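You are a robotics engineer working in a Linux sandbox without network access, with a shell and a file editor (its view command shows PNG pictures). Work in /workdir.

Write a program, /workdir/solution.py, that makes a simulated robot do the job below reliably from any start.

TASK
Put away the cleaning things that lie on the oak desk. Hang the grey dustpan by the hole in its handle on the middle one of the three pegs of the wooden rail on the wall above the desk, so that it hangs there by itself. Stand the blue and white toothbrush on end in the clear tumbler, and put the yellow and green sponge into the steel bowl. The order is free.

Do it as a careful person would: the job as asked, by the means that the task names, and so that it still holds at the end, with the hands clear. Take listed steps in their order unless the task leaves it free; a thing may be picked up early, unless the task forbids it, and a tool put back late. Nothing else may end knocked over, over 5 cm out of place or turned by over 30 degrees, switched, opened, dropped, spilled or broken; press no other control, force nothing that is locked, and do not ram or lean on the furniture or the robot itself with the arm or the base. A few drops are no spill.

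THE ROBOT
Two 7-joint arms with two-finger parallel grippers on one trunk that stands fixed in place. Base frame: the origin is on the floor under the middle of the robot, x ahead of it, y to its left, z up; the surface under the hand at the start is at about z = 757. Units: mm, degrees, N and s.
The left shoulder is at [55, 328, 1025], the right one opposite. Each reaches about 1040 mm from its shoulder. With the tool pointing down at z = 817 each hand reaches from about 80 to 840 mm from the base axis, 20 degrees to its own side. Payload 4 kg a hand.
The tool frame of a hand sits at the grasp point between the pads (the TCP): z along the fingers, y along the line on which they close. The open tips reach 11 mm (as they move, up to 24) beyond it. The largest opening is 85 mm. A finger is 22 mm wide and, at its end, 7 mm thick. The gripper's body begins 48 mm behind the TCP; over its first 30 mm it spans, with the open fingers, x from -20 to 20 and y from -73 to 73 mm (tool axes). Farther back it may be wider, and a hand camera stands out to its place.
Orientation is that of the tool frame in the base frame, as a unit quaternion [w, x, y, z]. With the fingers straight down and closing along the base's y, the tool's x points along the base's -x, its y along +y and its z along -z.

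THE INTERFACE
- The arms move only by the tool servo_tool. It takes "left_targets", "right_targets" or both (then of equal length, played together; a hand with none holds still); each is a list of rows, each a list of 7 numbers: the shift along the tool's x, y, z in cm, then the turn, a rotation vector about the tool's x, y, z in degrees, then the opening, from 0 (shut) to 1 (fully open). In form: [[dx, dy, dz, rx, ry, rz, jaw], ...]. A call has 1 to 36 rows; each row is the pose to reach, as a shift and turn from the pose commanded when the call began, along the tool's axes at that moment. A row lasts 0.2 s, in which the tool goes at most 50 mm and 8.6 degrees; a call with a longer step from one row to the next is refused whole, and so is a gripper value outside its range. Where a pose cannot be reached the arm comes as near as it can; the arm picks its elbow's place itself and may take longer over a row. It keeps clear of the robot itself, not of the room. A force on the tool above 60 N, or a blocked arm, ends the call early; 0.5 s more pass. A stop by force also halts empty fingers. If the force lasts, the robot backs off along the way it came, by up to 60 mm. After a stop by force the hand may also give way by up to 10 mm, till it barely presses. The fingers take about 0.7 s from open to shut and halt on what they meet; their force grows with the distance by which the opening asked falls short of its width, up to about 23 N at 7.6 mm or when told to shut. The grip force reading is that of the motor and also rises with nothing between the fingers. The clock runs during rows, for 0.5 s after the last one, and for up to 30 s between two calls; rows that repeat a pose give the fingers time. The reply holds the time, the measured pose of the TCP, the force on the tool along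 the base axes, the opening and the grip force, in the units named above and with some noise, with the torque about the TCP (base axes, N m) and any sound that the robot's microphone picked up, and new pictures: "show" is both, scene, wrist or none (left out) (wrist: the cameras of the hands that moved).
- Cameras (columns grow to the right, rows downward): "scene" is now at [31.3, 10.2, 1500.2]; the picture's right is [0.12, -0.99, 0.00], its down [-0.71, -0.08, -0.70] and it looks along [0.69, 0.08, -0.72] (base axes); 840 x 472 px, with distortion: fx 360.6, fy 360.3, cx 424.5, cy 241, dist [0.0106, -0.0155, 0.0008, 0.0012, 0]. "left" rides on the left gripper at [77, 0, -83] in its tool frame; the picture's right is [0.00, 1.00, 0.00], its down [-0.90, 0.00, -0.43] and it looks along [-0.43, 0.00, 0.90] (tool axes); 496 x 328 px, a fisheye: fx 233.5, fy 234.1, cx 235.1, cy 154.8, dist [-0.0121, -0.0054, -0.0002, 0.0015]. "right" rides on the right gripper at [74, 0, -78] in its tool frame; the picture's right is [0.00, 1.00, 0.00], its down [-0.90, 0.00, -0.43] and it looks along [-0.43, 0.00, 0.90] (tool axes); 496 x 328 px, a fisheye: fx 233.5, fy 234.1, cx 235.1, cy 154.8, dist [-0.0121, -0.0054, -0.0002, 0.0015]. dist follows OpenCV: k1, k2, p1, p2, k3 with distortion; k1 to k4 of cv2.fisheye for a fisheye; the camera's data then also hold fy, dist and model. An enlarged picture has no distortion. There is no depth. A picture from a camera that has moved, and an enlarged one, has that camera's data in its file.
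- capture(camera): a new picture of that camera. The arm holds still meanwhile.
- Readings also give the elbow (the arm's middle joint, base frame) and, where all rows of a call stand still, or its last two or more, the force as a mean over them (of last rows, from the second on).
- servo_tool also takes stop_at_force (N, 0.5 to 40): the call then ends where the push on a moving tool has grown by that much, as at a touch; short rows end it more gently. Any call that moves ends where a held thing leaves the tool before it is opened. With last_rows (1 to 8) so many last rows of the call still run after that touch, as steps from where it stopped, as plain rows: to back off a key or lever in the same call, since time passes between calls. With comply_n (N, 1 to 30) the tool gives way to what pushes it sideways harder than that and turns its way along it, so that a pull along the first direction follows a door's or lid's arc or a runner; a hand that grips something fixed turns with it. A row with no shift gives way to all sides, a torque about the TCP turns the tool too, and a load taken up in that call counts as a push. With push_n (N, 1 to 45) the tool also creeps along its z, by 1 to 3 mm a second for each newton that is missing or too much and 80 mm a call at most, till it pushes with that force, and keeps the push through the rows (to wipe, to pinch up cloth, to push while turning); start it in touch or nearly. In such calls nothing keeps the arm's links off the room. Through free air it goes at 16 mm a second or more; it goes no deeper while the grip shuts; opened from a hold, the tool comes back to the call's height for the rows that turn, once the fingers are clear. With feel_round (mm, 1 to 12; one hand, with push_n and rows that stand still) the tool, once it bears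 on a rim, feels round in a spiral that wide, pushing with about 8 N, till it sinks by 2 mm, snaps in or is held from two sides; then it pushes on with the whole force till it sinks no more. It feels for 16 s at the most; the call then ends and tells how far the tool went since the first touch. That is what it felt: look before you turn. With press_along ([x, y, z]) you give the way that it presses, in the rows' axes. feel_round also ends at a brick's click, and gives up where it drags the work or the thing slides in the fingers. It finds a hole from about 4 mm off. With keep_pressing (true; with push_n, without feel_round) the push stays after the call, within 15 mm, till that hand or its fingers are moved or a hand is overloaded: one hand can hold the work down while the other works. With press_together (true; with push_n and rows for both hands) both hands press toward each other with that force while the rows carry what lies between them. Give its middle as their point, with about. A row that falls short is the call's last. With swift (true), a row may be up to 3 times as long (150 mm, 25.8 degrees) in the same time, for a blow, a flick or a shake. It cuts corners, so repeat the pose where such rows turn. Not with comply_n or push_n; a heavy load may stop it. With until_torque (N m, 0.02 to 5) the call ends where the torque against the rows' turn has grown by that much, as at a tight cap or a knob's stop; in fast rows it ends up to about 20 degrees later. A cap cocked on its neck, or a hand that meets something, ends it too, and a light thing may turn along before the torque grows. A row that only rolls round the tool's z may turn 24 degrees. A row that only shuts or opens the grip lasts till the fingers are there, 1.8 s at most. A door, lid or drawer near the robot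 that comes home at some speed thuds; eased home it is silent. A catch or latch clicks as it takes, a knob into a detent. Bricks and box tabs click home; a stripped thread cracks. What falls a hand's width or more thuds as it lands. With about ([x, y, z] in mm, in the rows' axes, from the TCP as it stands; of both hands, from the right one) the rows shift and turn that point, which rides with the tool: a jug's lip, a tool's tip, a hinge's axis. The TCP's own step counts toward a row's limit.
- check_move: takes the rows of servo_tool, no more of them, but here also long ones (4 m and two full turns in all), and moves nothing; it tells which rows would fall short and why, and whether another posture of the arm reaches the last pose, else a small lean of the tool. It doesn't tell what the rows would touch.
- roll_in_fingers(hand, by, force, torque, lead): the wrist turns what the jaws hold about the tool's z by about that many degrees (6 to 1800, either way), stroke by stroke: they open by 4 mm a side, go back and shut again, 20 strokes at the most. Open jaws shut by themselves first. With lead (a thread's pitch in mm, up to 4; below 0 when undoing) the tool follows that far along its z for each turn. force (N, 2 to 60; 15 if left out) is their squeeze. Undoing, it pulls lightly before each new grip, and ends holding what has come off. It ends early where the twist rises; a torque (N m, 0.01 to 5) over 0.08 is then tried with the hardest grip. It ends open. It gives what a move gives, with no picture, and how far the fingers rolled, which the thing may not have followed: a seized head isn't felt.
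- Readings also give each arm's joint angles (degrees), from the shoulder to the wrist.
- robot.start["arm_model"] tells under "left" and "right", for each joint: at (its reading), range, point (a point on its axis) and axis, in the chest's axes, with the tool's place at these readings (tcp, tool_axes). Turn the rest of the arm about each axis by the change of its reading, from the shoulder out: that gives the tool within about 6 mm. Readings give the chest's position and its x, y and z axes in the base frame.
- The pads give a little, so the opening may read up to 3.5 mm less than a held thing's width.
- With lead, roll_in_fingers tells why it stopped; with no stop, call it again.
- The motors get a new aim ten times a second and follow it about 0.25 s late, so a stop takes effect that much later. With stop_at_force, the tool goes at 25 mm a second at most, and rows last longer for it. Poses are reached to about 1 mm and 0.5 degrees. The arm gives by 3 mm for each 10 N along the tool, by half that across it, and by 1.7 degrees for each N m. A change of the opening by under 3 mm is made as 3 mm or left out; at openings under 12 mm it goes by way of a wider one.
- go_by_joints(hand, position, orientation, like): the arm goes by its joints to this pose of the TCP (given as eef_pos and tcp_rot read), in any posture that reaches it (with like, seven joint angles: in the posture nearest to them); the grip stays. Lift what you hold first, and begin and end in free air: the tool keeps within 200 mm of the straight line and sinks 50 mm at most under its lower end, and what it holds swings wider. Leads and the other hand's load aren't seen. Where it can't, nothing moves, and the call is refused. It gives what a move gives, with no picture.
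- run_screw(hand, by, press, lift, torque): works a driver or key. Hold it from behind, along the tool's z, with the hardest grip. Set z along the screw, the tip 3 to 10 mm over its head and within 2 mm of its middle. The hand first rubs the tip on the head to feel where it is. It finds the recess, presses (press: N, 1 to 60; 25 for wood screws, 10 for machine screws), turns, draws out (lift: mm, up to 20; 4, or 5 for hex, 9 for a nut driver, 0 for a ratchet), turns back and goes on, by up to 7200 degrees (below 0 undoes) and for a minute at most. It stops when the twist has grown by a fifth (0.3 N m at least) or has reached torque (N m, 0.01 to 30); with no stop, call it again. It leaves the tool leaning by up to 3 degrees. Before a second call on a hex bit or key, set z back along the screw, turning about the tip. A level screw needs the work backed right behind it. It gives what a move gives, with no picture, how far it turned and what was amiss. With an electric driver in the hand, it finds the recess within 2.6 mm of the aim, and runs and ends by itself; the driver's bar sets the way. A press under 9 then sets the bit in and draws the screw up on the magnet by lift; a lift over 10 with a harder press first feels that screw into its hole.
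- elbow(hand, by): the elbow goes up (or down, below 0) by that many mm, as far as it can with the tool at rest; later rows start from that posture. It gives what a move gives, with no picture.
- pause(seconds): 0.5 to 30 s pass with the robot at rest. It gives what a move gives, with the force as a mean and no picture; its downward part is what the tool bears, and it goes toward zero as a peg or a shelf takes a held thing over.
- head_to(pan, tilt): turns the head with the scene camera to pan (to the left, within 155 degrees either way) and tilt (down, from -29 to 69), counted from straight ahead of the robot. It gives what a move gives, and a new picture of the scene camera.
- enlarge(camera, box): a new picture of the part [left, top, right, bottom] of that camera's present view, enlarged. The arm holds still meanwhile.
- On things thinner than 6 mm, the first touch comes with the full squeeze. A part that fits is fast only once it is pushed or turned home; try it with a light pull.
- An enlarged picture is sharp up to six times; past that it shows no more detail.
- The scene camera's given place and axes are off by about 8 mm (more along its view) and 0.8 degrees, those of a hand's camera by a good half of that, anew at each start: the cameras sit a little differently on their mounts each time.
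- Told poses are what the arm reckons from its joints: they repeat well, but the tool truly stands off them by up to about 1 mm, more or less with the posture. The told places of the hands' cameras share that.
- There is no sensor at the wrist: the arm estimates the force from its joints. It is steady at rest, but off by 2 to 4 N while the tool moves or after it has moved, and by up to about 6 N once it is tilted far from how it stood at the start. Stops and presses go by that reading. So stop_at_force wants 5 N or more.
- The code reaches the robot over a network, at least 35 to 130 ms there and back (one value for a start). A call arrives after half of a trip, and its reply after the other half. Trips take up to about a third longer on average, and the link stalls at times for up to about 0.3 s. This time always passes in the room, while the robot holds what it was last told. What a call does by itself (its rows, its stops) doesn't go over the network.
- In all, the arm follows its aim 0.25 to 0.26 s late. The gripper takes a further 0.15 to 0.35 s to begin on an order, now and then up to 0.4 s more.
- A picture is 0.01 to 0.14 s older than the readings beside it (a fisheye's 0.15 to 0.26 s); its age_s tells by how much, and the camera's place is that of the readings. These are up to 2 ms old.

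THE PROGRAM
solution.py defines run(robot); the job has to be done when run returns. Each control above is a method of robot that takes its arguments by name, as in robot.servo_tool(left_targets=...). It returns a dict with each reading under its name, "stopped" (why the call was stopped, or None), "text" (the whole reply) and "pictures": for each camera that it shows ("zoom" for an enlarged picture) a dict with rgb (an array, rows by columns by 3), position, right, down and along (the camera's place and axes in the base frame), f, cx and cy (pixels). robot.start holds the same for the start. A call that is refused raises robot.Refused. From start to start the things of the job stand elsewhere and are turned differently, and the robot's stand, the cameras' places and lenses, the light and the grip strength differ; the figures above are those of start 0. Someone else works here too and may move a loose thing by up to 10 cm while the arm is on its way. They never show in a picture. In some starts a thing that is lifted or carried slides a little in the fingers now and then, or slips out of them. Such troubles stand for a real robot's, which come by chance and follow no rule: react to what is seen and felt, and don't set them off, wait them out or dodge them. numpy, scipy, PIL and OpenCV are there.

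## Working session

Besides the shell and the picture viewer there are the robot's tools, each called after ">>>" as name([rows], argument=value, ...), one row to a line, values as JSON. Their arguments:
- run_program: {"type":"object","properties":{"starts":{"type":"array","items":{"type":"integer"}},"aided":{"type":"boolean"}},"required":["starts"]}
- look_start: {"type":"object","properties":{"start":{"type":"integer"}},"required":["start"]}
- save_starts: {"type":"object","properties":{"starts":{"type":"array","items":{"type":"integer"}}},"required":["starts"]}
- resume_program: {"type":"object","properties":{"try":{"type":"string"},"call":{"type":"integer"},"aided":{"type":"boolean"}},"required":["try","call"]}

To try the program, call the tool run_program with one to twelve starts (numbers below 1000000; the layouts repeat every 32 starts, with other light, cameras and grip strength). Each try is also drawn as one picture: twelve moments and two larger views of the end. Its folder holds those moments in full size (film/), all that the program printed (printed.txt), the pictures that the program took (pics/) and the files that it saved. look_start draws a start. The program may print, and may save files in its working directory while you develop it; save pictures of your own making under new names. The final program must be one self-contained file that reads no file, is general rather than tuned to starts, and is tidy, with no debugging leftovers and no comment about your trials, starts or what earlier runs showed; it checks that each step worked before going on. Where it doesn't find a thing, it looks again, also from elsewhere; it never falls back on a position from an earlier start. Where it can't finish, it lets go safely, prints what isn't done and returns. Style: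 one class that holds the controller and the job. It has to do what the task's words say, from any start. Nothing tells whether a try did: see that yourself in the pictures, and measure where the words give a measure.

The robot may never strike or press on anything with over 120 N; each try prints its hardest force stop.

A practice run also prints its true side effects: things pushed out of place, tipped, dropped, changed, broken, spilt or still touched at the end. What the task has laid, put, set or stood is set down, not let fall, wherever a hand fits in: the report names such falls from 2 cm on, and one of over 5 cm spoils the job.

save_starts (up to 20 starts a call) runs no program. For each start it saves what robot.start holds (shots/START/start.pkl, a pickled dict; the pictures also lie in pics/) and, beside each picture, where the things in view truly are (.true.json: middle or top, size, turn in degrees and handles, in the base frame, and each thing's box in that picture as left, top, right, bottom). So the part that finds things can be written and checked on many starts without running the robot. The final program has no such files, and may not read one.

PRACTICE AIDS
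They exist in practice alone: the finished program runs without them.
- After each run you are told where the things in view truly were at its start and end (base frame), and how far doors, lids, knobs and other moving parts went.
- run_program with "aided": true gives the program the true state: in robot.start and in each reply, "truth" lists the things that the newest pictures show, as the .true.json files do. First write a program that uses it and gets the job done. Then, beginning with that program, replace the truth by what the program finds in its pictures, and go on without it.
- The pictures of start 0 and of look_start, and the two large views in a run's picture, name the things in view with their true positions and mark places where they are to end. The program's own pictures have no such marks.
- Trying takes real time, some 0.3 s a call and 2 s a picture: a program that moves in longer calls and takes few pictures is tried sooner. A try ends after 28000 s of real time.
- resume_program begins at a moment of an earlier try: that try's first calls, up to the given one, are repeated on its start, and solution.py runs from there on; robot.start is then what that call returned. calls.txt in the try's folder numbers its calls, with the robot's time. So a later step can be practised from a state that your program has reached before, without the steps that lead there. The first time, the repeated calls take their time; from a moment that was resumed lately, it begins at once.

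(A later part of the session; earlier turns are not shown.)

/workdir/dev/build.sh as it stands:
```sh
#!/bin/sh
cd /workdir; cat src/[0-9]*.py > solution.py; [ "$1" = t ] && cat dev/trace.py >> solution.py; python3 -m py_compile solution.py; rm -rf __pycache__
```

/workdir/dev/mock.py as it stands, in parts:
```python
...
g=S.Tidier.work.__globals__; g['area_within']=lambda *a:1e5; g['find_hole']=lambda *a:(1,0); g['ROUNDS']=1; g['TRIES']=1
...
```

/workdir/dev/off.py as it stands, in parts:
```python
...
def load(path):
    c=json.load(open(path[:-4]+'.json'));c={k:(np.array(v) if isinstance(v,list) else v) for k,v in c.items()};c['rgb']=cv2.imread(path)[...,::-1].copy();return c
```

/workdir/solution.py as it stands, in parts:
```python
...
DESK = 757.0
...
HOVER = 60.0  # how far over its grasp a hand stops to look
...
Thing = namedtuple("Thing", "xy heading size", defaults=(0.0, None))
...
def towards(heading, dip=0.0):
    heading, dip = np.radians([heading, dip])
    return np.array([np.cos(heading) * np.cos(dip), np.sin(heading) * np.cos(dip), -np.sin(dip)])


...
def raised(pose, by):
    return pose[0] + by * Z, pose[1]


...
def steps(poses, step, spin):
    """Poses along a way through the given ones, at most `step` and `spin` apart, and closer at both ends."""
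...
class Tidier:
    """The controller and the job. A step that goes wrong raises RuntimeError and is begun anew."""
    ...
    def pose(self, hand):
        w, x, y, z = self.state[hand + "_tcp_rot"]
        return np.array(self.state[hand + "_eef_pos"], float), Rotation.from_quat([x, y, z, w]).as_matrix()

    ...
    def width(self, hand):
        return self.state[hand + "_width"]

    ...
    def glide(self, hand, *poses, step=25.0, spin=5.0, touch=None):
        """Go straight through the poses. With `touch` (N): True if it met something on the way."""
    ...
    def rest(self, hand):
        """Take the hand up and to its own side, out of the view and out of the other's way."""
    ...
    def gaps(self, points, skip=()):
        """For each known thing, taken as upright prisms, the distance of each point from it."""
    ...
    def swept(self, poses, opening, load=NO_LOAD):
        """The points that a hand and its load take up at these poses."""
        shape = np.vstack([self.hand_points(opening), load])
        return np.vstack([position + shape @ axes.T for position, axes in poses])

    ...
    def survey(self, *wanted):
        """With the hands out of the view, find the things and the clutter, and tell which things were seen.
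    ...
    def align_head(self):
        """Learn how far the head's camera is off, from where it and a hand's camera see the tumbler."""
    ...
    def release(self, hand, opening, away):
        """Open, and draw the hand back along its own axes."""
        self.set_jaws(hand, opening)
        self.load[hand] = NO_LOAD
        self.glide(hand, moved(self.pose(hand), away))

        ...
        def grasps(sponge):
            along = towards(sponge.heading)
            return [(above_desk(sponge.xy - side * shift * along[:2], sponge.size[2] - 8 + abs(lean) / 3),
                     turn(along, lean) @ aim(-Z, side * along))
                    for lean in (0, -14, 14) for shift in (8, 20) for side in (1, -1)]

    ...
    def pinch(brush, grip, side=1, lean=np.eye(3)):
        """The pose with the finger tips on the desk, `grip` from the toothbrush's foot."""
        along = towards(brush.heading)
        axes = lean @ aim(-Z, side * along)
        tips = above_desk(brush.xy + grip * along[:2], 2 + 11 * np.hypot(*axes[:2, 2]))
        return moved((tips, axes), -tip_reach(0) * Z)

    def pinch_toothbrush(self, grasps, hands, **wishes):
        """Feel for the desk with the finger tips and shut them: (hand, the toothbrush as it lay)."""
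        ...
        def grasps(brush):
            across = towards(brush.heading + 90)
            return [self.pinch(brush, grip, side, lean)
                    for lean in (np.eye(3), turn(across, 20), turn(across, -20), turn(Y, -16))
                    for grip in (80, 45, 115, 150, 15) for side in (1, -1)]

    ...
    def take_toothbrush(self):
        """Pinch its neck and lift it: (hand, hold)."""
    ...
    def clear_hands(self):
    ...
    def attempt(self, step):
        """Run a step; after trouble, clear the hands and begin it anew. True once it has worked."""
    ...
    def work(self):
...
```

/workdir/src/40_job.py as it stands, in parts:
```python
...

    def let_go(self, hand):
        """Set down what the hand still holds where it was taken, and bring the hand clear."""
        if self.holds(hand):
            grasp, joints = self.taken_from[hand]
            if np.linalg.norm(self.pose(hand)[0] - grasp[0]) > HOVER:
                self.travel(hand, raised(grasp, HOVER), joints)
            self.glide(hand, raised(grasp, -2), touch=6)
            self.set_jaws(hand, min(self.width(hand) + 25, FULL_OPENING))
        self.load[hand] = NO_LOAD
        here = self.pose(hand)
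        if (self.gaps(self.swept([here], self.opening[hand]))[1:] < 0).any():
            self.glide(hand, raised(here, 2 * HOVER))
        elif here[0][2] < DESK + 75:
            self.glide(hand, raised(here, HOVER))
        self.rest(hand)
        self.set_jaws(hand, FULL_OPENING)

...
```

>>> resume_program(try="028_start207", call=119)

```text
start 207: the program ran to its end; ended at 417 s after 68 calls; force stops 0; side effects: none; picture: runs/029_start207/film.png
truly, at the start (base frame, mm): dustpan middle [692.0, 200.0, 789.0], turned 0.0 degrees; middle peg top [982.0, -150.0, 1226.0], turned -90.0 degrees; toothbrush middle [479.0, 404.0, 765.0], turned 36.0 degrees; tumbler middle [511.0, -23.0, 803.0], turned 170.0 degrees; sponge middle [447.0, 109.0, 773.0]; steel mixing bowl middle [400.0, -230.0, 807.0], turned -90.0 degrees; surface spray bottle trigger middle [487.0, -401.0, 982.0], turned to -0.0 degrees (shut 0.0, open 20.0); soap dispenser pump middle [349.0, -425.0, 915.0], slid to -0.0 (shut 0.0, open 13.0); surface spray bottle middle [500.0, -435.0, 892.0], turned -70.0 degrees; soap dispenser middle [340.0, -430.0, 825.0], turned -150.0 degrees; tail comb middle [345.0, 430.0, 759.0], turned -82.0 degrees; comb middle [330.0, 180.0, 759.0], turned -96.0 degrees; hair dryer plug middle [800.0, -538.0, 897.0], turned -180.0 degrees
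truly, at the end (base frame, mm): dustpan middle [969.0, -150.0, 1064.0], turned 179.0 degrees; middle peg top [982.0, -150.0, 1226.0], turned -90.0 degrees; toothbrush middle [498.0, -43.0, 848.0], turned -120.0 degrees; tumbler middle [511.0, -23.0, 803.0], turned 170.0 degrees; sponge middle [398.0, -228.0, 778.0]; steel mixing bowl middle [400.0, -230.0, 807.0], turned -90.0 degrees; surface spray bottle trigger middle [487.0, -401.0, 982.0], turned to -0.0 degrees (shut 0.0, open 20.0); soap dispenser pump middle [349.0, -425.0, 915.0], slid to -0.0 (shut 0.0, open 13.0); surface spray bottle middle [500.0, -435.0, 892.0], turned -70.0 degrees; soap dispenser middle [340.0, -430.0, 825.0], turned -150.0 degrees; tail comb middle [345.0, 430.0, 759.0], turned -82.0 degrees
truly, parts that move: surface spray bottle trigger turns from 0 (shut) to 20 (open) degrees: -0 at the start, -0 to -0 on the way, -0 at the end; soap dispenser pump slides from 0 (shut) to 13 (open) mm: -0 at the start, -0 to -0 on the way, -0 at the end; hair dryer switch slides from 0 (shut) to 20 (open) mm: -0 at the start, -0 to -0 on the way, -0 at the end
stand_toothbrush: stopped (left hand): the held thing left the tool; the commanded pose is now the measured one
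  at 341.5
  at 412.9
All three things are put away.
```

```bash
cd /workdir && cat runs/029_start207/trace.txt; awk '$1>280 && $1<345' runs/029_start207/all.txt | cut -c1-170
```

```text
291.1 bowl H 0.55 [ 405. -231.] 0.0
296.8 tumbl h 0.82 [512.5 -24.8] 0.0
302.0 tumbl H 0.79 [516.5 -28.8] 0.0
303.2 bowl H 0.55 [ 401. -227.] 0.0
305.8 area 0
307.0 bowl H 0.55 [ 401. -227.] 0.0
318.3 tooth h 0.86 [455.1 468.9] 0.0
329.3 grip l [571.5 469.  780.6] w10.4 f43
341.5 clear hands
347.6 bowl H 0.56 [ 401. -228.] 0.0
350.5 area 0
351.6 bowl H 0.56 [ 401. -227.] 0.0
357.5 tooth h 0.87 [563.9 199.6] -104.8
368.2 grip l [543.5 122.2 781. ] w13.6 f43
371.3 release l [583.1 162.2 782.8] w 13.3
376.7 tooth h 0.85 [602.7 243.6] -104.1
386.8 grip l [575.  131.3 780.8] w10.4 f43
396.2 held 0.80 [122.8  -2.   21.2]
396.2 tumbl H 0.67 [513.  -24.8] 0.0
402.6 release l [508.2 -30.8 887.8] w 10.4
410.6 area 622
412.9 area 398
412.9 clear hands
284.1 go_by l [ 400.8  470.4 1130.1] z[-0.  0. -1.] w84.8 g0 F[0.1, 0.3, 0.7] q[ -64   13  -53   82   10   91 -139] 
290.0 go_by r [ 399.5 -309.7 1129.8] z[-0. -0. -1.] w84.8 g0 F[1.2, -0.2, 0.4] q[   3    4    0   87    0   89 -153] 
291.1 head_to 
294.4 go_by r [ 399.9 -310.3 1210.3] z[ 0.  0. -1.] w84.8 g0 F[0.2, 1.8, -1.0] q[   4    5    0   71    0  104 -153] 
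296.8 go_by r [516.7 -28.7 966.5] z[ 0. -0. -1.] w84.8 g0 F[-1.3, 0.9, 0.2] q[  34   36    2   71   -1   73 -153] 
296.8 capture right
298.7 go_by r [ 517.6  -29.6 1046.9] z[ 0. -0. -1.] w84.8 g0 F[0.3, 1.0, 0.7] q[  34   34    2   60   -1   86 -152] 
300.9 go_by r [ 399.9 -309.8 1130.1] z[ 0. -0. -1.] w84.8 g0 F[0.5, 2.5, 0.5] q[   6    3    2   88    0   89 -153] 
302.0 head_to 
303.2 head_to 
305.8 head_to 
307.0 head_to 
318.3 go_by l [573.6 461.2 842.7] z[-0. -0. -1.] w84.8 g0 F[-0.2, 0.0, 0.2] q[-15  42   0  85   0  53  15] 
318.3 capture left
322.3 servo l [573.6 461.1 842.7] z[-0. -0. -1.] w28.1 g0 F[-0.2, 0.0, 0.3] q[-15  42   0  85   0  53  15] 
323.5 servo l [570.2 469.1 831.2] z[-0.  0. -1.] w28.1 g0 F[0.8, 0.4, 0.8] q[-15  42   0  86   0  52  15] 
325.9 servo l [570.6 469.1 785.8] z[ 0. -0. -1.] w28.1 g0 F[0.1, -0.4, 1.3] q[-16  46   0  88   0  45  16] 
327.7 servo l [570.1 469.  780.1] z[ 0. -0. -1.] w28.1 g0 F[-1.7, 0.2, 6.7] q[-16  47   0  89   0  44  16] 
329.3 servo l [571.5 469.  780.6] z[ 0. -0. -1.] w10.4 g43 F[-0.3, 0.9, 6.6] q[-16  47   0  88   0  45  16] 
331.2 servo l [569.4 469.  839.8] z[-0.  0. -1.] w10.4 g43 F[0.2, 0.9, 0.8] q[-16  42   0  86   0  53  15] 
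332.8 go_by l [568.9 469.5 919.6] z[-0.  0. -1.] w10.4 g42 F[1.1, 0.4, -0.4] q[-16  36   0  80   0  64  15] 
341.5 go_by l [ 579.7  264.5 1007.6] z[-0.2 -0.9 -0.3] w0.0 g31 F[2.6, 1.4, 3.8] q[-33  62 -32  59 -36  99 119] stopped (left hand): the held thing left the tool; the com
344.8 go_by l [ 400.1  470.  1130.3] z[ 0.  0. -1.] w0.0 g32 F[0.2, 0.4, 1.9] q[-25   7  -2  83   0  90 142] 
```

```bash
cd /workdir && cat > dev/stage.py <<'E'


def _stage(s, place, grip):
    s.survey("toothbrush", "tumbler")
    hand, brush = s.pinch_toothbrush(lambda b: [s.pinch(b, grip, -1), s.pinch(b, grip, 1)], ["left"])
    side = np.sign(s.pose(hand)[1][:, 0] @ towards(brush.heading))
    s.glide(hand, raised(s.pose(hand), 20), step=15)
    goal = s.pinch(place, grip, side)
    assert s.gaps(s.swept([goal], 28)).min() > 3, "stage collides"
    mid = raised((goal[0] - 70 * towards(place.heading), goal[1]), 20)
    s.glide(hand, (mid[0], s.pose(hand)[1]), mid, raised(goal, 20), raised(goal, 2))
    s.release(hand, 28, (0, 0, -120))
    s.clear_hands()

_pinch = Tidier.pinch_toothbrush
_only = [None]
def _p(s, grasps, hands, **k):
    if _only[0] and grasps.__name__ == "grasps":
        g0 = grasps; grasps = lambda b: g0(b)[_only[0]]
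    r = _pinch(s, grasps, hands, **k)
    p, R = s.pose(r[0]); print("  pinch", r[0], "grip %.0f" % ((p + 24 * R[:, 2])[:2] - r[1].xy).dot(towards(r[1].heading)[:2]), "z", R[:, 2], "w", s.width(r[0]))
    return r
Tidier.pinch_toothbrush = _p

def run(robot):
    s = Tidier(robot)
    s.align_head()
    for n, job in (("sponge", s.stow_sponge), ("dustpan", s.hang_dustpan)):
        if s.attempt(job): s.done.add(n)
    s.survey("tumbler"); t = s.things["tumbler"].xy
    cases = [("head on", Thing(t + (0, 240), -90), 45, None),
             ("alongside", Thing(t + (55, 135), -90), 15, None),
             ("lean+", Thing(t + (0, 245), -90), 45, slice(10, 20)),
             ("lean-", Thing(t + (0, 245), -90), 45, slice(20, 30)),
             ("leanY", Thing(t + (0, 245), -90), 45, slice(30, 40)),
             ("far", Thing(np.array([700.0, 330.0]), -15), 45, None)]
    for name, place, grip, only in cases:
        print(name)
        try:
            _only[0] = None
            _stage(s, place, grip)
            _only[0] = only
            s.survey("toothbrush", "tumbler"); print("  lies", s.things["toothbrush"][:2])
            hand, hold = s.take_toothbrush(); print("  taken", hold)
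        except (RuntimeError, AssertionError) as e:
            print("  trouble:", e)
        s.clear_hands()
    _only[0] = None
    s.work()
E
sh dev/build.sh t; cat dev/stage.py >> solution.py; python3 -m py_compile solution.py; rm -rf __pycache__
```

```text
(no output)
```

>>> run_program(starts=[201,209])

```text
start 201: the program ran to its end; ended at 475 s after 196 calls; force stops 0; side effects: none; picture: runs/030_start201/film.png
truly, at the start (base frame, mm): dustpan middle [692.0, 200.0, 789.0], turned 0.0 degrees; middle peg top [982.0, -150.0, 1226.0], turned -90.0 degrees; toothbrush middle [431.0, 307.0, 765.0], turned 64.0 degrees; tumbler middle [586.0, 17.0, 803.0], turned 10.0 degrees; sponge middle [439.0, 144.0, 773.0]; steel mixing bowl middle [400.0, -230.0, 807.0], turned -90.0 degrees; surface spray bottle trigger middle [487.0, -401.0, 982.0], turned to -0.0 degrees (shut 0.0, open 20.0); soap dispenser pump middle [349.0, -425.0, 915.0], slid to -0.0 (shut 0.0, open 13.0); surface spray bottle middle [500.0, -435.0, 892.0], turned -70.0 degrees; soap dispenser middle [340.0, -430.0, 825.0], turned -150.0 degrees; tail comb middle [345.0, 430.0, 759.0], turned -82.0 degrees; comb middle [330.0, 180.0, 759.0], turned -96.0 degrees
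truly, at the end (base frame, mm): dustpan middle [972.0, -150.0, 1064.0], turned -179.0 degrees; middle peg top [982.0, -150.0, 1226.0], turned -90.0 degrees; toothbrush middle [577.0, -6.0, 848.0], turned -104.0 degrees; tumbler middle [586.0, 17.0, 803.0], turned 10.0 degrees; sponge middle [399.0, -229.0, 777.0]; steel mixing bowl middle [400.0, -230.0, 807.0], turned -90.0 degrees; surface spray bottle trigger middle [487.0, -401.0, 982.0], turned to -0.0 degrees (shut 0.0, open 20.0); soap dispenser pump middle [349.0, -425.0, 915.0], slid to -0.0 (shut 0.0, open 13.0); surface spray bottle middle [500.0, -435.0, 892.0], turned -70.0 degrees; soap dispenser middle [340.0, -430.0, 825.0], turned -150.0 degrees; tail comb middle [345.0, 430.0, 759.0], turned -82.0 degrees
truly, parts that move: surface spray bottle trigger turns from 0 (shut) to 20 (open) degrees: -0 at the start, -0 to -0 on the way, -0 at the end; soap dispenser pump slides from 0 (shut) to 13 (open) mm: -0 at the start, -0 to -0 on the way, -0 at the end; hair dryer switch slides from 0 (shut) to 20 (open) mm: -0 at the start, -0 to -0 on the way, -0 at the end
head on
  pinch left grip 45 z [ 0.  0. -1.] w 14.8
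  trouble: the left hand fell short of its aim
  at 208.0
alongside
  pinch left grip 15 z [ 0. -0. -1.] w 14.4
  trouble: the left hand fell short of its aim
  at 262.4
lean+
  pinch left grip 45 z [-0. -0. -1.] w 14.8
  trouble: stopped in row 26 (left hand): the held thing left the tool; the commanded pose is now the measured one
  at 308.3
lean-
  pinch left grip 47 z [ 0. -0. -1.] w 15.2
  trouble: the left hand fell short of its aim
  at 335.1
leanY
  pinch left grip 46 z [ 0. -0. -1.] w 15.2
  trouble: the left hand fell short of its aim
  at 371.0
far
  pinch left grip 46 z [ 0. -0. -1.] w 15.2
  trouble: stopped in row 10 (left hand): the held thing left the tool; the commanded pose is now the measured one
  at 405.0
  pinch left grip 116 z [ 0. -0. -1.] w 9.9
  at 470.2
All three things are put away.

start 209: the program ran to its end; ended at 207 s after 86 calls; force stops 0; side effects: old toothbrush is still touched; picture: runs/030_start209/film.png
truly, at the start (base frame, mm): dustpan middle [692.0, 200.0, 789.0], turned 0.0 degrees; middle peg top [982.0, -150.0, 1226.0], turned -90.0 degrees; toothbrush middle [555.0, 471.0, 765.0], turned 64.0 degrees; tumbler middle [573.0, -8.0, 803.0], turned -153.0 degrees; sponge middle [443.0, 59.0, 773.0]; steel mixing bowl middle [420.0, -232.0, 807.0], turned 177.0 degrees; surface spray bottle trigger middle [487.0, -401.0, 982.0], turned to -0.0 degrees (shut 0.0, open 20.0); soap dispenser pump middle [349.0, -425.0, 915.0], slid to -0.0 (shut 0.0, open 13.0); surface spray bottle middle [500.0, -435.0, 892.0], turned -70.0 degrees; soap dispenser middle [340.0, -430.0, 825.0], turned -150.0 degrees; tail comb middle [345.0, 430.0, 759.0], turned -82.0 degrees; comb middle [330.0, 180.0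, 759.0], turned -96.0 degrees
truly, at the end (base frame, mm): dustpan middle [971.0, -150.0, 1064.0], turned -178.0 degrees; middle peg top [982.0, -150.0, 1226.0], turned -90.0 degrees; toothbrush middle [599.0, 216.0, 787.0], turned -57.0 degrees; tumbler middle [573.0, -8.0, 803.0], turned -153.0 degrees; sponge middle [415.0, -233.0, 779.0]; steel mixing bowl middle [420.0, -232.0, 807.0], turned 177.0 degrees; surface spray bottle trigger middle [487.0, -401.0, 982.0], turned to -0.0 degrees (shut 0.0, open 20.0); soap dispenser pump middle [349.0, -425.0, 915.0], slid to -0.0 (shut 0.0, open 13.0); comb middle [330.0, 180.0, 759.0], turned -96.0 degrees; tail comb middle [345.0, 430.0, 759.0], turned -82.0 degrees; surface spray bottle middle [500.0, -435.0, 892.0], turned -70.0 degrees; soap dispenser middle [340.0, -430.0, 825.0], turned -150.0 degrees; nail brush middle [340.0, -20.0, 774.0], turned -78.0 degrees; paper towel middle [801.0, 581.0, 758.0], its own corners [[674.0, 684.0, 757.0], [749.0, 534.0, 769.0], [926.0, 476.0, 757.0], [914.0, 696.0, 757.0]], 98% lying open; hair dryer middle [781.0, -162.0, 795.0], turned 15.0 degrees
truly, parts that move: surface spray bottle trigger turns from 0 (shut) to 20 (open) degrees: -0 at the start, -0 to -0 on the way, -0 at the end; soap dispenser pump slides from 0 (shut) to 13 (open) mm: -0 at the start, -0 to -0 on the way, -0 at the end; hair dryer switch slides from 0 (shut) to 20 (open) mm: -0 at the start, -0 to -0 on the way, -0 at the end
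 207.0
letting go with the left hand: no clear way for the left hand
letting go with the left hand: no clear way for the left hand
stand_toothbrush: no clear way for the left hand
  at 207.0
letting go with the left hand: no clear way for the left hand
letting go with the left hand: no clear way for the left hand
stand_toothbrush: no clear way for the left hand
  at 207.0
letting go with the left hand: no clear way for the left hand
letting go with the left hand: no clear way for the left hand
stand_toothbrush: no clear way for the left hand
  at 207.0
letting go with the left hand: no clear way for the left hand
letting go with the left hand: no clear way for the left hand
stand_toothbrush: no clear way for the left hand
  at 207.0
letting go with the left hand: no clear way for the left hand
letting go with the left hand: no clear way for the left hand
stand_toothbrush: no clear way for the left hand
  at 207.0
letting go with the left hand: no clear way for the left hand
letting go with the left hand: no clear way for the left hand
stand_toothbrush: no clear way for the left hand
  at 207.0
letting go with the left hand: no clear way for the left hand
letting go with the left hand: no clear way for the left hand
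stand_toothbrush: no clear way for the left hand
  at 207.0
letting go with the left hand: no clear way for the left hand
letting go with the left hand: no clear way for the left hand
stand_toothbrush: no clear way for the left hand
  at 207.0
letting go with the left hand: no clear way for the left hand
letting go with the left hand: no clear way for the left hand
stand_toothbrush: no clear way for the left hand
  at 207.0
letting go with the left hand: no clear way for the left hand
letting go with the left hand: no clear way for the left hand
stand_toothbrush: no clear way for the left hand
  at 207.0
letting go with the left hand: no clear way for the left hand
letting go with the left hand: no clear way for the left hand
stand_toothbrush: no clear way for the left hand
  at 207.0
letting go with the left hand: no clear way for the left hand
letting go with the left hand: no clear way for the left hand
stand_toothbrush: no clear way for the left hand
  at 207.0
letting go with the left hand: no clear way for the left hand
letting go with the left hand: no clear way for the left hand
  at 207.0
letting go with the left hand: no clear way for the left hand
letting go with the left hand: no clear way for the left hand
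Not put away: toothbrush.
```

```bash
cd /workdir && head -8 runs/030_start209/printed.txt; tail -12 runs/030_start209/all.txt | cut -c1-190; awk '$1>180 && $1<210' runs/030_start201/all.txt | cut -c1-170;  awk '$1>290 && $1<312' runs/030_start201/all.txt | cut -c1-190
```

```text
head on
  pinch left grip 46 z [ 0.  0. -1.] w 15.2
  trouble: the left hand fell short of its aim
  at 205.2
letting go with the left hand: no clear way for the left hand
letting go with the left hand: no clear way for the left hand
alongside
  trouble: no clear way for the left hand
181.4 servo l [ 400.2  469.9 1129.9] z[ 0. -0. -1.] w85.1 g0 F[1.1, -3.1, 1.4] q[-24   7  -1  83   0  90 142] 
184.4 go_by l [529.8 431.6 842.6] z[ 0.  0. -1.] w85.1 g0 F[2.7, -0.7, -0.9] q[-13  36  -1  96   1  47 127] 
184.4 capture left
188.2 servo l [529.8 431.8 842.8] z[ 0.  0. -1.] w27.5 g0 F[3.3, -1.1, -1.5] q[-13  36  -1  96   1  47 127] 
189.5 servo l [533.5 427.2 831.3] z[-0.  0. -1.] w27.5 g0 F[0.7, -1.2, -0.3] q[-12  38  -1  96   1  47 127] 
191.9 servo l [534.6 428.3 786.2] z[ 0. -0. -1.] w27.5 g0 F[1.4, -3.4, 0.0] q[-13  42  -2  98   1  40 127] 
193.8 servo l [534.5 428.1 781.5] z[ 0. -0. -1.] w27.9 g1 F[-0.1, -1.8, 5.4] q[-13  43  -1  98   1  39 127] 
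195.2 servo l [534.7 428.4 781.9] z[ 0.  0. -1.] w15.2 g22 F[-1.0, -1.0, 7.3] q[-13  43  -1  98   1  39 127] 
196.7 servo l [534.4 428.2 799.4] z[ 0.  0. -1.] w15.2 g22 F[1.9, -1.9, 0.2] q[-13  41  -2  98   2  42 127] 
204.4 servo l [573.8 257.1 803.3] z[-0. -0. -1.] w15.2 g21 F[2.0, -3.0, -1.4] q[ -26   90 -104   88   90  104  175] 
205.2 servo l [573.8 256.8 803.5] z[-0. -0. -1.] w15.2 g22 F[2.0, -3.0, -1.4] q[ -26   90 -104   88   90  104  175] 
207.0 servo r [ 399.8 -310.1 1129.6] z[ 0. -0. -1.] w85.1 g0 F[-2.0, -0.5, -0.1] q[ 7  3  4 88  0 89 -3] 
182.8 go_by l [408.  263.3 843.1] z[ 0.  0. -1.] w85.1 g0 F[0.4, 1.0, 0.4] q[ 10  24  -2 120   1  35 103] 
182.8 capture left
186.4 go_by l [395.3 183.1 842.9] z[ 0.  0. -1.] w85.1 g0 F[0.3, 2.2, 1.6] q[ 22  25  -3 118   2  36  91] 
186.4 capture left
191.0 servo l [395.5 183.8 843.1] z[ 0.  0. -1.] w28.1 g0 F[0.1, 2.3, 1.2] q[ 21  25  -3 118   2  36  91] 
192.3 servo l [394.8 178.8 830.6] z[-0.  0. -1.] w28.1 g0 F[0.6, 1.2, -0.9] q[ 22  27  -3 118   2  35  90] 
194.7 servo l [395.  178.9 786.5] z[ 0.  0. -1.] w28.1 g0 F[0.8, -0.3, 0.4] q[ 22  33  -2 121   3  26  89] 
196.5 servo l [395.4 178.8 780.4] z[ 0. -0. -1.] w28.1 g0 F[1.5, -1.9, 5.5] q[ 22  34  -2 121   3  25  89] 
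197.7 servo l [394.5 178.9 781.1] z[ 0.  0. -1.] w14.8 g32 F[-1.4, 0.1, 7.6] q[ 22  34  -2 121   3  25  89] 
199.2 servo l [394.9 179.2 798.3] z[ 0. -0. -1.] w14.8 g33 F[-0.4, -1.7, -1.0] q[ 22  31  -3 120   3  28  89] 
207.2 servo l [582.2 283.5 803.4] z[ 0.  0. -1.] w14.8 g33 F[1.7, 0.2, -0.8] q[ -29   89 -102   87   89  102  175] 
208.0 servo l [582.1 283.4 803.6] z[ 0.  0. -1.] w14.8 g33 F[1.7, 0.2, -0.8] q[ -29   89 -102   87   89  102  175] 
209.4 go_by l [590.2 269.8 791.6] z[ 0.  0. -1.] w14.8 g32 F[-0.7, 1.7, 0.5] q[-27  87 -97  85  87  97 175] 
291.0 go_by l [397.1 183.4 842.9] z[-0.  0. -1.] w85.1 g0 F[1.5, 0.0, 0.7] q[ 22  26  -2 118   2  37  90] 
291.0 capture left
294.4 servo l [397.4 183.6 843.2] z[-0.  0. -1.] w28.5 g0 F[1.6, 0.0, 0.8] q[ 22  26  -2 118   2  37  90] 
295.6 servo l [396.  181.1 830.6] z[-0.  0. -1.] w28.5 g0 F[-0.3, -0.4, 0.5] q[ 22  27  -2 119   2  34  90] 
298.0 servo l [397.  180.9 785.7] z[-0. -0. -1.] w28.5 g0 F[1.1, -0.4, -0.8] q[ 21  33  -3 121   3  26  90] 
299.9 servo l [398.  180.5 780.5] z[-0. -0. -1.] w28.9 g2 F[-1.0, 0.3, 7.4] q[ 22  34  -3 121   3  26  90] 
301.3 servo l [395.5 181.6 780.8] z[-0. -0. -1.] w14.8 g34 F[-3.2, 0.7, 8.1] q[ 22  34  -3 121   3  25  90] 
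302.7 servo l [397.3 181.1 798.1] z[ 0. -0. -1.] w14.8 g33 F[0.3, 0.2, -1.7] q[ 21  31  -3 120   3  28  90] 
308.3 servo l [581.9 287.9 803.5] z[-0. -0. -1.] w0.0 g26 F[0.1, -0.9, -0.7] q[-13  49 -31  88  29  52 167] stopped in row 26 (left hand): the held thing left the tool;
309.9 servo l [582.1 288.3 863.8] z[-0. -0. -1.] w0.0 g26 F[0.5, -0.2, -0.8] q[-16  45 -37  85  29  60 167] 
```

```bash
cd /workdir && python3 - <<'E'
p='src/40_job.py'
s=open(p).read()
def rep(a,b):
    global s
    assert s.count(a)==1,(s.count(a),a)
    s=s.replace(a,b)
rep('''    def let_go(self, hand):''','''    def rise(self, hand):
        """Go straight up till the hand and its load are clear of the desk and of the things on it."""
        here = self.pose(hand)
        for lift in range(0, 161, 10):
            points = self.swept([raised(here, lift)], self.opening[hand], self.load[hand])
            if (self.gaps(points)[1:] > 20).all() and points[:, 2].min() > DESK + 55:
                break
        if lift:
            self.glide(hand, raised(here, lift))

    def let_go(self, hand):''')
rep('''            if np.linalg.norm(self.pose(hand)[0] - grasp[0]) > HOVER:
''','''            if np.linalg.norm(self.pose(hand)[0] - grasp[0]) > HOVER:
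                self.rise(hand)
''')
rep('''        here = self.pose(hand)
        if (self.gaps(self.swept([here], self.opening[hand]))[1:] < 0).any():
            self.glide(hand, raised(here, 2 * HOVER))
        elif here[0][2] < DESK + 75:
            self.glide(hand, raised(here, HOVER))
        self.rest(hand)
''','''        self.rise(hand)
        self.rest(hand)
''')
open(p,'w').write(s)
p='dev/stage.py'
s=open(p).read()
a=s.index('def _stage'); b=s.index('_pinch = ')
s=s[:a]+'''def _stage(s, place, grip):
    s.survey("toothbrush", "tumbler")
    def way(g, brush):
        side = np.sign(g[1][:, 0] @ towards(brush.heading))
        goal = s.pinch(place, grip, side)
        mid = raised((goal[0] - 70 * towards(place.heading), goal[1]), 12)
        return [raised(g, 12), (mid[0], g[1]), mid, raised(goal, 12), raised(goal, 2)]
    sides = [k for k in (-1, 1) if s.gaps(s.swept([s.pinch(place, grip, k)], 28), ["toothbrush"]).min() > 3]
    hand, brush = s.pinch_toothbrush(lambda b: [s.pinch(b, grip, k) for k in sides], ["left"], onward=lambda g: steps(way(g, s.things["toothbrush"]), 50, 20))
    s.glide(hand, *way(s.pose(hand), brush))
    s.release(hand, 28, (0, 0, -60))
    s.clear_hands()

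'''+s[b:]
s=s.replace('-90), 45,','-90), 55,').replace('-15), 45,','-15), 55,')
open(p,'w').write(s)
E
sh dev/build.sh; (cd dev; python3 mock.py > mock_c.txt 2>&1; diff <(sed -E 's/ [0-9.]+s / /' mock_b.txt) <(sed -E 's/ [0-9.]+s / /' mock_c.txt) | head -5); sh dev/build.sh t; cat dev/stage.py >> solution.py; python3 -m py_compile solution.py; rm -rf __pycache__
```

```text
(no output)
```

>>> run_program(starts=[206,210])

```text
start 206: the program ran to its end; ended at 734 s after 351 calls; force stops 0; side effects: none; picture: runs/031_start206/film.png
truly, at the start (base frame, mm): dustpan middle [642.0, 200.0, 789.0], turned 0.0 degrees; middle peg top [932.0, -150.0, 1226.0], turned -90.0 degrees; toothbrush middle [377.0, 301.0, 765.0], turned -84.0 degrees; tumbler middle [393.0, -34.0, 803.0], turned -75.0 degrees; sponge middle [395.0, 114.0, 773.0]; steel mixing bowl middle [350.0, -230.0, 807.0], turned -90.0 degrees; surface spray bottle trigger middle [437.0, -401.0, 982.0], turned to -0.0 degrees (shut 0.0, open 20.0); soap dispenser pump middle [299.0, -425.0, 915.0], slid to -0.0 (shut 0.0, open 13.0); surface spray bottle middle [450.0, -435.0, 892.0], turned -70.0 degrees; soap dispenser middle [290.0, -430.0, 825.0], turned -150.0 degrees; tail comb middle [295.0, 430.0, 759.0], turned -82.0 degrees; comb middle [280.0, 180.0, 759.0], turned -96.0 degrees
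truly, at the end (base frame, mm): dustpan middle [923.0, -150.0, 1064.0], turned -180.0 degrees; middle peg top [932.0, -150.0, 1226.0], turned -90.0 degrees; toothbrush middle [376.0, -51.0, 847.0], turned -132.0 degrees; tumbler middle [393.0, -34.0, 803.0], turned -75.0 degrees; sponge middle [349.0, -233.0, 778.0]; steel mixing bowl middle [350.0, -230.0, 807.0], turned -90.0 degrees; surface spray bottle trigger middle [437.0, -401.0, 982.0], turned to -0.0 degrees (shut 0.0, open 20.0); soap dispenser pump middle [299.0, -425.0, 915.0], slid to -0.0 (shut 0.0, open 13.0); surface spray bottle middle [450.0, -435.0, 892.0], turned -70.0 degrees; soap dispenser middle [290.0, -430.0, 825.0], turned -150.0 degrees; tail comb middle [295.0, 430.0, 759.0], turned -82.0 degrees
truly, parts that move: surface spray bottle trigger turns from 0 (shut) to 20 (open) degrees: -0 at the start, -0 to -0 on the way, -0 at the end; soap dispenser pump slides from 0 (shut) to 13 (open) mm: -0 at the start, -0 to -0 on the way, -0 at the end; hair dryer switch slides from 0 (shut) to 20 (open) mm: -0 at the start, -0 to -0 on the way, -0 at the end
head on
  trouble: the fingers missed the toothbrush
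  at 179.7
alongside
  pinch left grip 15 z [ 0. -0. -1.] w 14.5
  at 212.3
  lies (array([445., 105.]), np.float64(-90.0))
  pinch left grip 46 z [ 0. -0. -1.] w 15.1
  pinch left grip 116 z [-0. -0. -1.] w 10.4
  taken Hold(grip=np.float64(115.0), swivel=0.0, depth=20.0)
  at 270.2
lean+
  pinch left grip 56 z [-0. -0. -1.] w 15.1
  at 302.4
  lies (array([386.4, 215. ]), np.float64(-89.28380275608646))
  pinch left grip 44 z [-0.   0.3 -0.9] w 15.1
  pinch left grip 115 z [ 0. -0. -1.] w 10.4
  taken Hold(grip=np.float64(115.0), swivel=0.0, depth=20.0)
  at 347.0
lean-
  pinch left grip 55 z [ 0. -0. -1.] w 14.8
  at 378.8
  lies (array([387.5, 212.5]), np.float64(-90.71619724391354))
  pinch left grip 82 z [-0.  -0.3 -0.9] w 13.6
  pinch left grip 115 z [ 0.  0. -1.] w 10.4
  taken Hold(grip=np.float64(115.0), swivel=0.0, depth=20.0)
  at 426.8
leanY
  pinch left grip 55 z [ 0. -0. -1.] w 14.8
  at 459.2
  lies (array([387.5, 212.5]), np.float64(-90.0))
  pinch left grip 81 z [ 0.3 -0.  -1. ] w 13.9
  pinch left grip 115 z [ 0.  0. -1.] w 10.4
  taken Hold(grip=np.float64(114.99999999999999), swivel=0.0, depth=20.0)
  at 503.6
far
  pinch left grip 55 z [ 0. -0. -1.] w 15.1
  at 540.4
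  lies (array([688.2, 330.9]), np.float64(-14.148591731740567))
  pinch left grip 47 z [ 0. -0. -1.] w 15.1
  pinch left grip 116 z [ 0. -0. -1.] w 10.4
  taken Hold(grip=np.float64(115.00000000000003), swivel=0.0, depth=20.0)
  at 584.5
  pinch left grip 116 z [ 0. -0. -1.] w 10.4
stand_toothbrush: stopped in row 7 (left hand): the held thing left the tool; the commanded pose is now the measured one
  at 615.8
  pinch left grip 116 z [ 0. -0. -1.] w 10.4
stand_toothbrush: stopped (left hand): the held thing left the tool; the commanded pose is now the measured one
  at 645.5
  pinch left grip 117 z [ 0. -0. -1.] w 10.4
stand_toothbrush: stopped (left hand): the held thing left the tool; the commanded pose is now the measured one
  at 675.5
  pinch left grip 116 z [ 0. -0. -1.] w 10.4
  at 729.3
All three things are put away.

start 210: the program ran to its end; ended at 731 s after 336 calls; force stops 0; side effects: none; picture: runs/031_start210/film.png
truly, at the start (base frame, mm): dustpan middle [642.0, 200.0, 789.0], turned 0.0 degrees; middle peg top [932.0, -150.0, 1226.0], turned -90.0 degrees; toothbrush middle [395.0, 375.0, 765.0], turned -57.0 degrees; tumbler middle [410.0, -42.0, 803.0], turned 19.0 degrees; sponge middle [384.0, 125.0, 773.0]; steel mixing bowl middle [350.0, -230.0, 807.0], turned -90.0 degrees; surface spray bottle trigger middle [437.0, -401.0, 982.0], turned to -0.0 degrees (shut 0.0, open 20.0); surface spray bottle middle [450.0, -435.0, 892.0], turned -70.0 degrees; soap dispenser pump middle [299.0, -425.0, 915.0], slid to -0.0 (shut 0.0, open 13.0); tail comb middle [295.0, 430.0, 759.0], turned -82.0 degrees; hair dryer plug middle [750.0, -538.0, 897.0], turned -180.0 degrees; soap dispenser middle [290.0, -430.0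, 825.0], turned -150.0 degrees; comb middle [280.0, 180.0, 759.0], turned -96.0 degrees
truly, at the end (base frame, mm): dustpan middle [919.0, -150.0, 1064.0], turned -180.0 degrees; middle peg top [932.0, -150.0, 1226.0], turned -90.0 degrees; toothbrush middle [388.0, -59.0, 846.0], turned -142.0 degrees; tumbler middle [410.0, -42.0, 803.0], turned 19.0 degrees; sponge middle [349.0, -226.0, 778.0]; steel mixing bowl middle [350.0, -230.0, 807.0], turned -90.0 degrees; surface spray bottle trigger middle [437.0, -401.0, 982.0], turned to -0.0 degrees (shut 0.0, open 20.0); soap dispenser pump middle [299.0, -425.0, 915.0], slid to -0.0 (shut 0.0, open 13.0); surface spray bottle middle [450.0, -435.0, 892.0], turned -70.0 degrees; soap dispenser middle [290.0, -430.0, 825.0], turned -150.0 degrees; tail comb middle [295.0, 430.0, 759.0], turned -82.0 degrees
truly, parts that move: surface spray bottle trigger turns from 0 (shut) to 20 (open) degrees: -0 at the start, -0 to -0 on the way, -0 at the end; soap dispenser pump slides from 0 (shut) to 13 (open) mm: -0 at the start, -0 to -0 on the way, -0 at the end; hair dryer switch slides from 0 (shut) to 20 (open) mm: -0 at the start, -0 to -0 on the way, -0 at the end
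hang_dustpan: stopped in row 5 (right hand): the held thing left the tool; the commanded pose is now the measured one
  at 132.0
head on
  pinch left grip 55 z [-0. -0. -1.] w 15.2
  at 258.2
  lies (array([405. , 197.5]), np.float64(-90.0))
  pinch left grip 81 z [ 0. -0. -1.] w 14.0
  pinch left grip 115 z [-0. -0. -1.] w 10.8
  taken Hold(grip=np.float64(114.99999999999999), swivel=0.0, depth=20.0)
  at 311.6
alongside
  pinch left grip 15 z [ 0.  0. -1.] w 14.4
  at 344.7
  lies (array([462.4,  95. ]), np.float64(-90.71619724391354))
  pinch left grip 45 z [ 0. -0. -1.] w 15.2
  pinch left grip 115 z [ 0.  0. -1.] w 10.8
  taken Hold(grip=np.float64(115.0), swivel=0.0, depth=20.0)
  at 404.6
lean+
  pinch left grip 55 z [-0. -0. -1.] w 14.8
  at 437.9
  lies (array([405. , 207.5]), np.float64(-90.71619724391354))
  pinch left grip 44 z [-0.   0.3 -0.9] w 15.2
  pinch left grip 116 z [ 0. -0. -1.] w 10.8
  taken Hold(grip=np.float64(115.0), swivel=0.0, depth=20.0)
  at 483.2
lean-
  pinch left grip 55 z [ 0. -0. -1.] w 15.2
  at 516.0
  lies (array([407.5, 205. ]), np.float64(-90.0))
  pinch left grip 82 z [-0.  -0.3 -0.9] w 13.7
  pinch left grip 114 z [ 0.  0. -1.] w 10.8
  taken Hold(grip=np.float64(115.0), swivel=0.0, depth=20.0)
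  at 562.9
letting go with the left hand: stopped (left hand): the held thing left the tool; the commanded pose is now the measured one
leanY
  pinch left grip 55 z [ 0.  0. -1.] w 10.8
  at 590.8
  lies (array([407.5, 202.5]), np.float64(-90.0))
  pinch left grip 80 z [ 0.3  0.  -1. ] w 10.4
  pinch left grip 115 z [ 0.  0. -1.] w 8.1
  taken Hold(grip=np.float64(115.0), swivel=0.0, depth=20.0)
  at 635.9
far
  pinch left grip 55 z [ 0. -0. -1.] w 10.8
  trouble: stopped in row 21 (left hand): the held thing left the tool; the commanded pose is now the measured one
  at 668.3
letting go with the left hand: stopped in row 3 (left hand): the held thing left the tool; the commanded pose is now the measured one
  pinch left grip 115 z [-0.  0. -1.] w 8.1
  at 725.4
All three things are put away.
```

```bash
cd /workdir && awk '$1>155 && $1<184' runs/031_start206/all.txt | cut -c1-150; awk '$1>150 && $1<200' runs/031_start206/trace.txt
```

```text
156.5 go_by r [ 399.5 -310.1 1130.2] z[ 0.  0. -1.] w54.8 g0 F[-0.6, 0.9, 0.4] q[10  3  7 88  0 89 -3] 
157.5 head_to 
160.7 head_to 
164.2 servo l [ 400.   470.3 1129.9] z[ 0.  0. -1.] w84.7 g0 F[-0.2, 1.7, 1.2] q[-24   7  -1  83   0  89 143] 
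167.9 go_by l [368.7 336.6 842.9] z[-0.  0. -1.] w84.7 g0 F[-0.1, 0.0, -1.0] q[ -3  20  -2 128   1  32  84] 
167.9 capture left
171.8 servo l [368.8 336.7 843.1] z[-0.  0. -1.] w27.5 g0 F[-0.1, 0.1, -0.9] q[ -3  20  -2 128   1  32  85] 
173.0 servo l [374.1 336.2 830.6] z[ 0. -0. -1.] w27.5 g0 F[-0.2, 0.8, -0.2] q[ -3  22  -2 128   1  29  85] 
175.3 servo l [373.6 336.8 786.5] z[ 0. -0. -1.] w27.5 g0 F[-0.2, 0.5, 2.3] q[ -3  29  -2 131   2  20  85] 
177.1 servo l [374.  336.7 781.8] z[ 0. -0. -1.] w27.5 g0 F[-0.6, 0.4, 1.8] q[ -3  30  -2 131   2  19  84] 
178.3 servo l [374.  336.7 781.7] z[ 0. -0. -1.] w0.0 g30 F[-0.6, 0.4, 1.8] q[ -3  30  -2 131   2  19  84] 
179.7 servo l [374.  336.7 781.8] z[ 0. -0. -1.] w24.9 g0 F[-0.5, 0.4, 1.8] q[ -3  30  -2 131   2  19  84] 
181.3 servo l [373.7 336.7 841.8] z[ 0. -0. -1.] w24.9 g0 F[-0.1, 0.4, 0.9] q[ -4  21  -3 128   2  32  85] 
157.5 bowl H 0.60 [ 348. -227.] 0.0
167.9 tooth h 0.88 [369.5 391.5] -85.0
179.7 clear hands
195.1 tooth h 0.82 [402.8 416.3] -71.0
```

```bash
cd /workdir && sh dev/build.sh && grep -c "_stage\|_wrapf\|trace" solution.py; awk 'length>120{print FNR": "length}' solution.py; md5sum solution.py; cp solution.py dev/solution_clean_b.py; diff dev/solution_clean_a.py solution.py | grep '^>' | cut -c3-
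```

```text
0
734847c3f17991529f78ad1d7b3d19e7  solution.py
BRUSH_OPENING = 28.0
        """Bring a hand to a pose by the shortest of a few ways that keeps clear of everything.

        From and to a tight spot it prefers a way on which the room grows with the distance.
        """
        def clear(q, growth):
            needed = np.minimum(*[np.maximum(room, (room + growth * np.abs(q - end).max()).clip(max=20))
                                  for end, room in ends])
            return (self.clearances(hand, q) >= needed.clip(max=38) - 3).all()

        ends = [(q, self.clearances(hand, q)) for q in (start, joints)]
        for growth, way in product((0.5, 0), ways):
            legs = [np.linspace(a, b, int(np.abs(b - a).max() / 2) + 2) for a, b in zip(way, way[1:])]
            if all(clear(q, growth) for leg in legs for q in leg):
    def approach(self, name, grasps, opening, hands, onward=lambda grasp: [], make_room=None, **posture):
        Where no grasp fits, `make_room` is called.
                room = self.gaps(np.vstack([points, self.swept([raised(grasp, HOVER)], FULL_OPENING)]), [name]).min()
            if not options and make_room:
                make_room()
                looking = None
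                continue
    def clear_way(self, hand, name, grasp, load, goals, suits, **posture):
        """The way over bare desk from a grasp to the first of the goals (place, pose) whose place suits."""
        def room(poses):
            points = self.swept(poses, HANDLE_WIDTH, load)
            return np.r_[self.gaps(points, [name]).min(axis=1), self.clutter_gap(points)]

        needed = room([grasp]).clip(max=17) - 3
        for place, goal in goals:
            if (room([goal]) >= needed).all() and suits(place):
                for corners in ([grasp, goal], [grasp, (goal[0], grasp[1]), goal]):
                    way = steps(corners, 20, 5)
                    whole = [raised(grasp, HOVER), *way, raised(goal, HOVER)]
                    if (room(way) >= needed).all() and self.plan(hand, whole, **posture):
                        return way
        raise RuntimeError(f"there is no free place to draw the {name} to")

    def rise(self, hand):
        """Go straight up till the hand and its load are clear of the desk and of the things on it."""
        here = self.pose(hand)
        for lift in range(0, 161, 10):
            points = self.swept([raised(here, lift)], self.opening[hand], self.load[hand])
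            if (self.gaps(points)[1:] > 20).all() and points[:, 2].min() > DESK + 55:
                break
        if lift:
            self.glide(hand, raised(here, lift))

                self.rise(hand)
        self.rise(hand)
    @staticmethod
    def pinch(brush, grip, side=1, lean=np.eye(3)):
        """The pose with the finger tips on the desk, `grip` from the toothbrush's foot."""
        along = towards(brush.heading)
        axes = lean @ aim(-Z, side * along)
        tips = above_desk(brush.xy + grip * along[:2], 2 + 11 * np.hypot(*axes[:2, 2]))
        return moved((tips, axes), -tip_reach(0) * Z)

    def pinch_toothbrush(self, grasps, hands, **wishes):
        """Feel for the desk with the finger tips and shut them: (hand, the toothbrush as it lay)."""
        hand, grasp = self.approach("toothbrush", grasps, BRUSH_OPENING, hands, **wishes)
        brush = self.things["toothbrush"]
        self.descend(hand, raised(grasp, 3))
        rows = [[0, 0, 0, 0, 0, 0, BRUSH_OPENING / FULL_OPENING]] * 6
        self.call("servo_tool", **{hand + "_targets": rows}, push_n=6)
        load = (placed(block(np.linspace(0, BRUSH_LENGTH, 10), [0], [6]), brush) - grasp[0]) @ grasp[1]
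        self.grip(hand, "toothbrush", 0, (6, 17), load)
        return hand, brush

    def drag_toothbrush(self, takers):
        """Pinch it wherever the fingers get at it, and draw it to where one of the takers has room at its neck."""
            across = towards(brush.heading + 90)
            return [self.pinch(brush, grip, side, lean)
                    for lean in (np.eye(3), turn(across, 20), turn(across, -20), turn(Y, -16))
                    for grip in (80, 45, 115, 150, 15) for side in (1, -1)]

        def roomy(place):
            neck = self.pinch(place, BRUSH_GRIPS[0])
            points = self.swept([neck], BRUSH_OPENING)
            return min(self.gaps(points).min(), self.clutter_gap(points)) > 25 and any(
                np.linalg.norm(neck[0] - SHOULDER[taker]) < 710 and self.plan(taker, [raised(neck, HOVER), neck])
                for taker in takers)

        hand, brush = self.pinch_toothbrush(grasps, hands_near(self.things["toothbrush"]))
        start = raised(self.pose(hand), 5)
        goals = [(brush._replace(xy=brush.xy + shift[:2]), (start[0] + shift, start[1]))
                 for shift in sorted(block(range(-240, 241, 20), range(-240, 241, 20), [0]), key=np.linalg.norm)]
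        way = self.clear_way(hand, "toothbrush", start, self.load[hand], goals, roomy, flips=[self.joints(hand)[5] < 0])
        try:
            if self.glide(hand, start, *way, touch=12):
                raise RuntimeError("the toothbrush caught on something")
        finally:
            self.things["toothbrush"] = brush._replace(xy=brush.xy + (self.pose(hand)[0] - start[0])[:2])
            self.release(hand, BRUSH_OPENING, HOVER * start[1][2])
    def take_toothbrush(self):
        """Pinch its neck and lift it: (hand, hold)."""
        if not hands:
            raise RuntimeError("no hand can get at the tumbler")
        hand, brush = self.pinch_toothbrush(lambda brush: [self.pinch(brush, grip) for grip in BRUSH_GRIPS], hands,
                                            make_room=lambda: self.drag_toothbrush(hands))
        grasp = self.taken_from[hand][0]
        return hand, hold._replace(grip=np.linalg.norm(grasp[0][:2] - brush.xy))
        goals = ((place, raised(self.handle_grasp(place), 1)) for place in places)
        return self.clear_way("left", "dustpan", grasp, PAN_LOAD, goals,
                              lambda place: askew or self.liftable(place, 15), **posture)
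```

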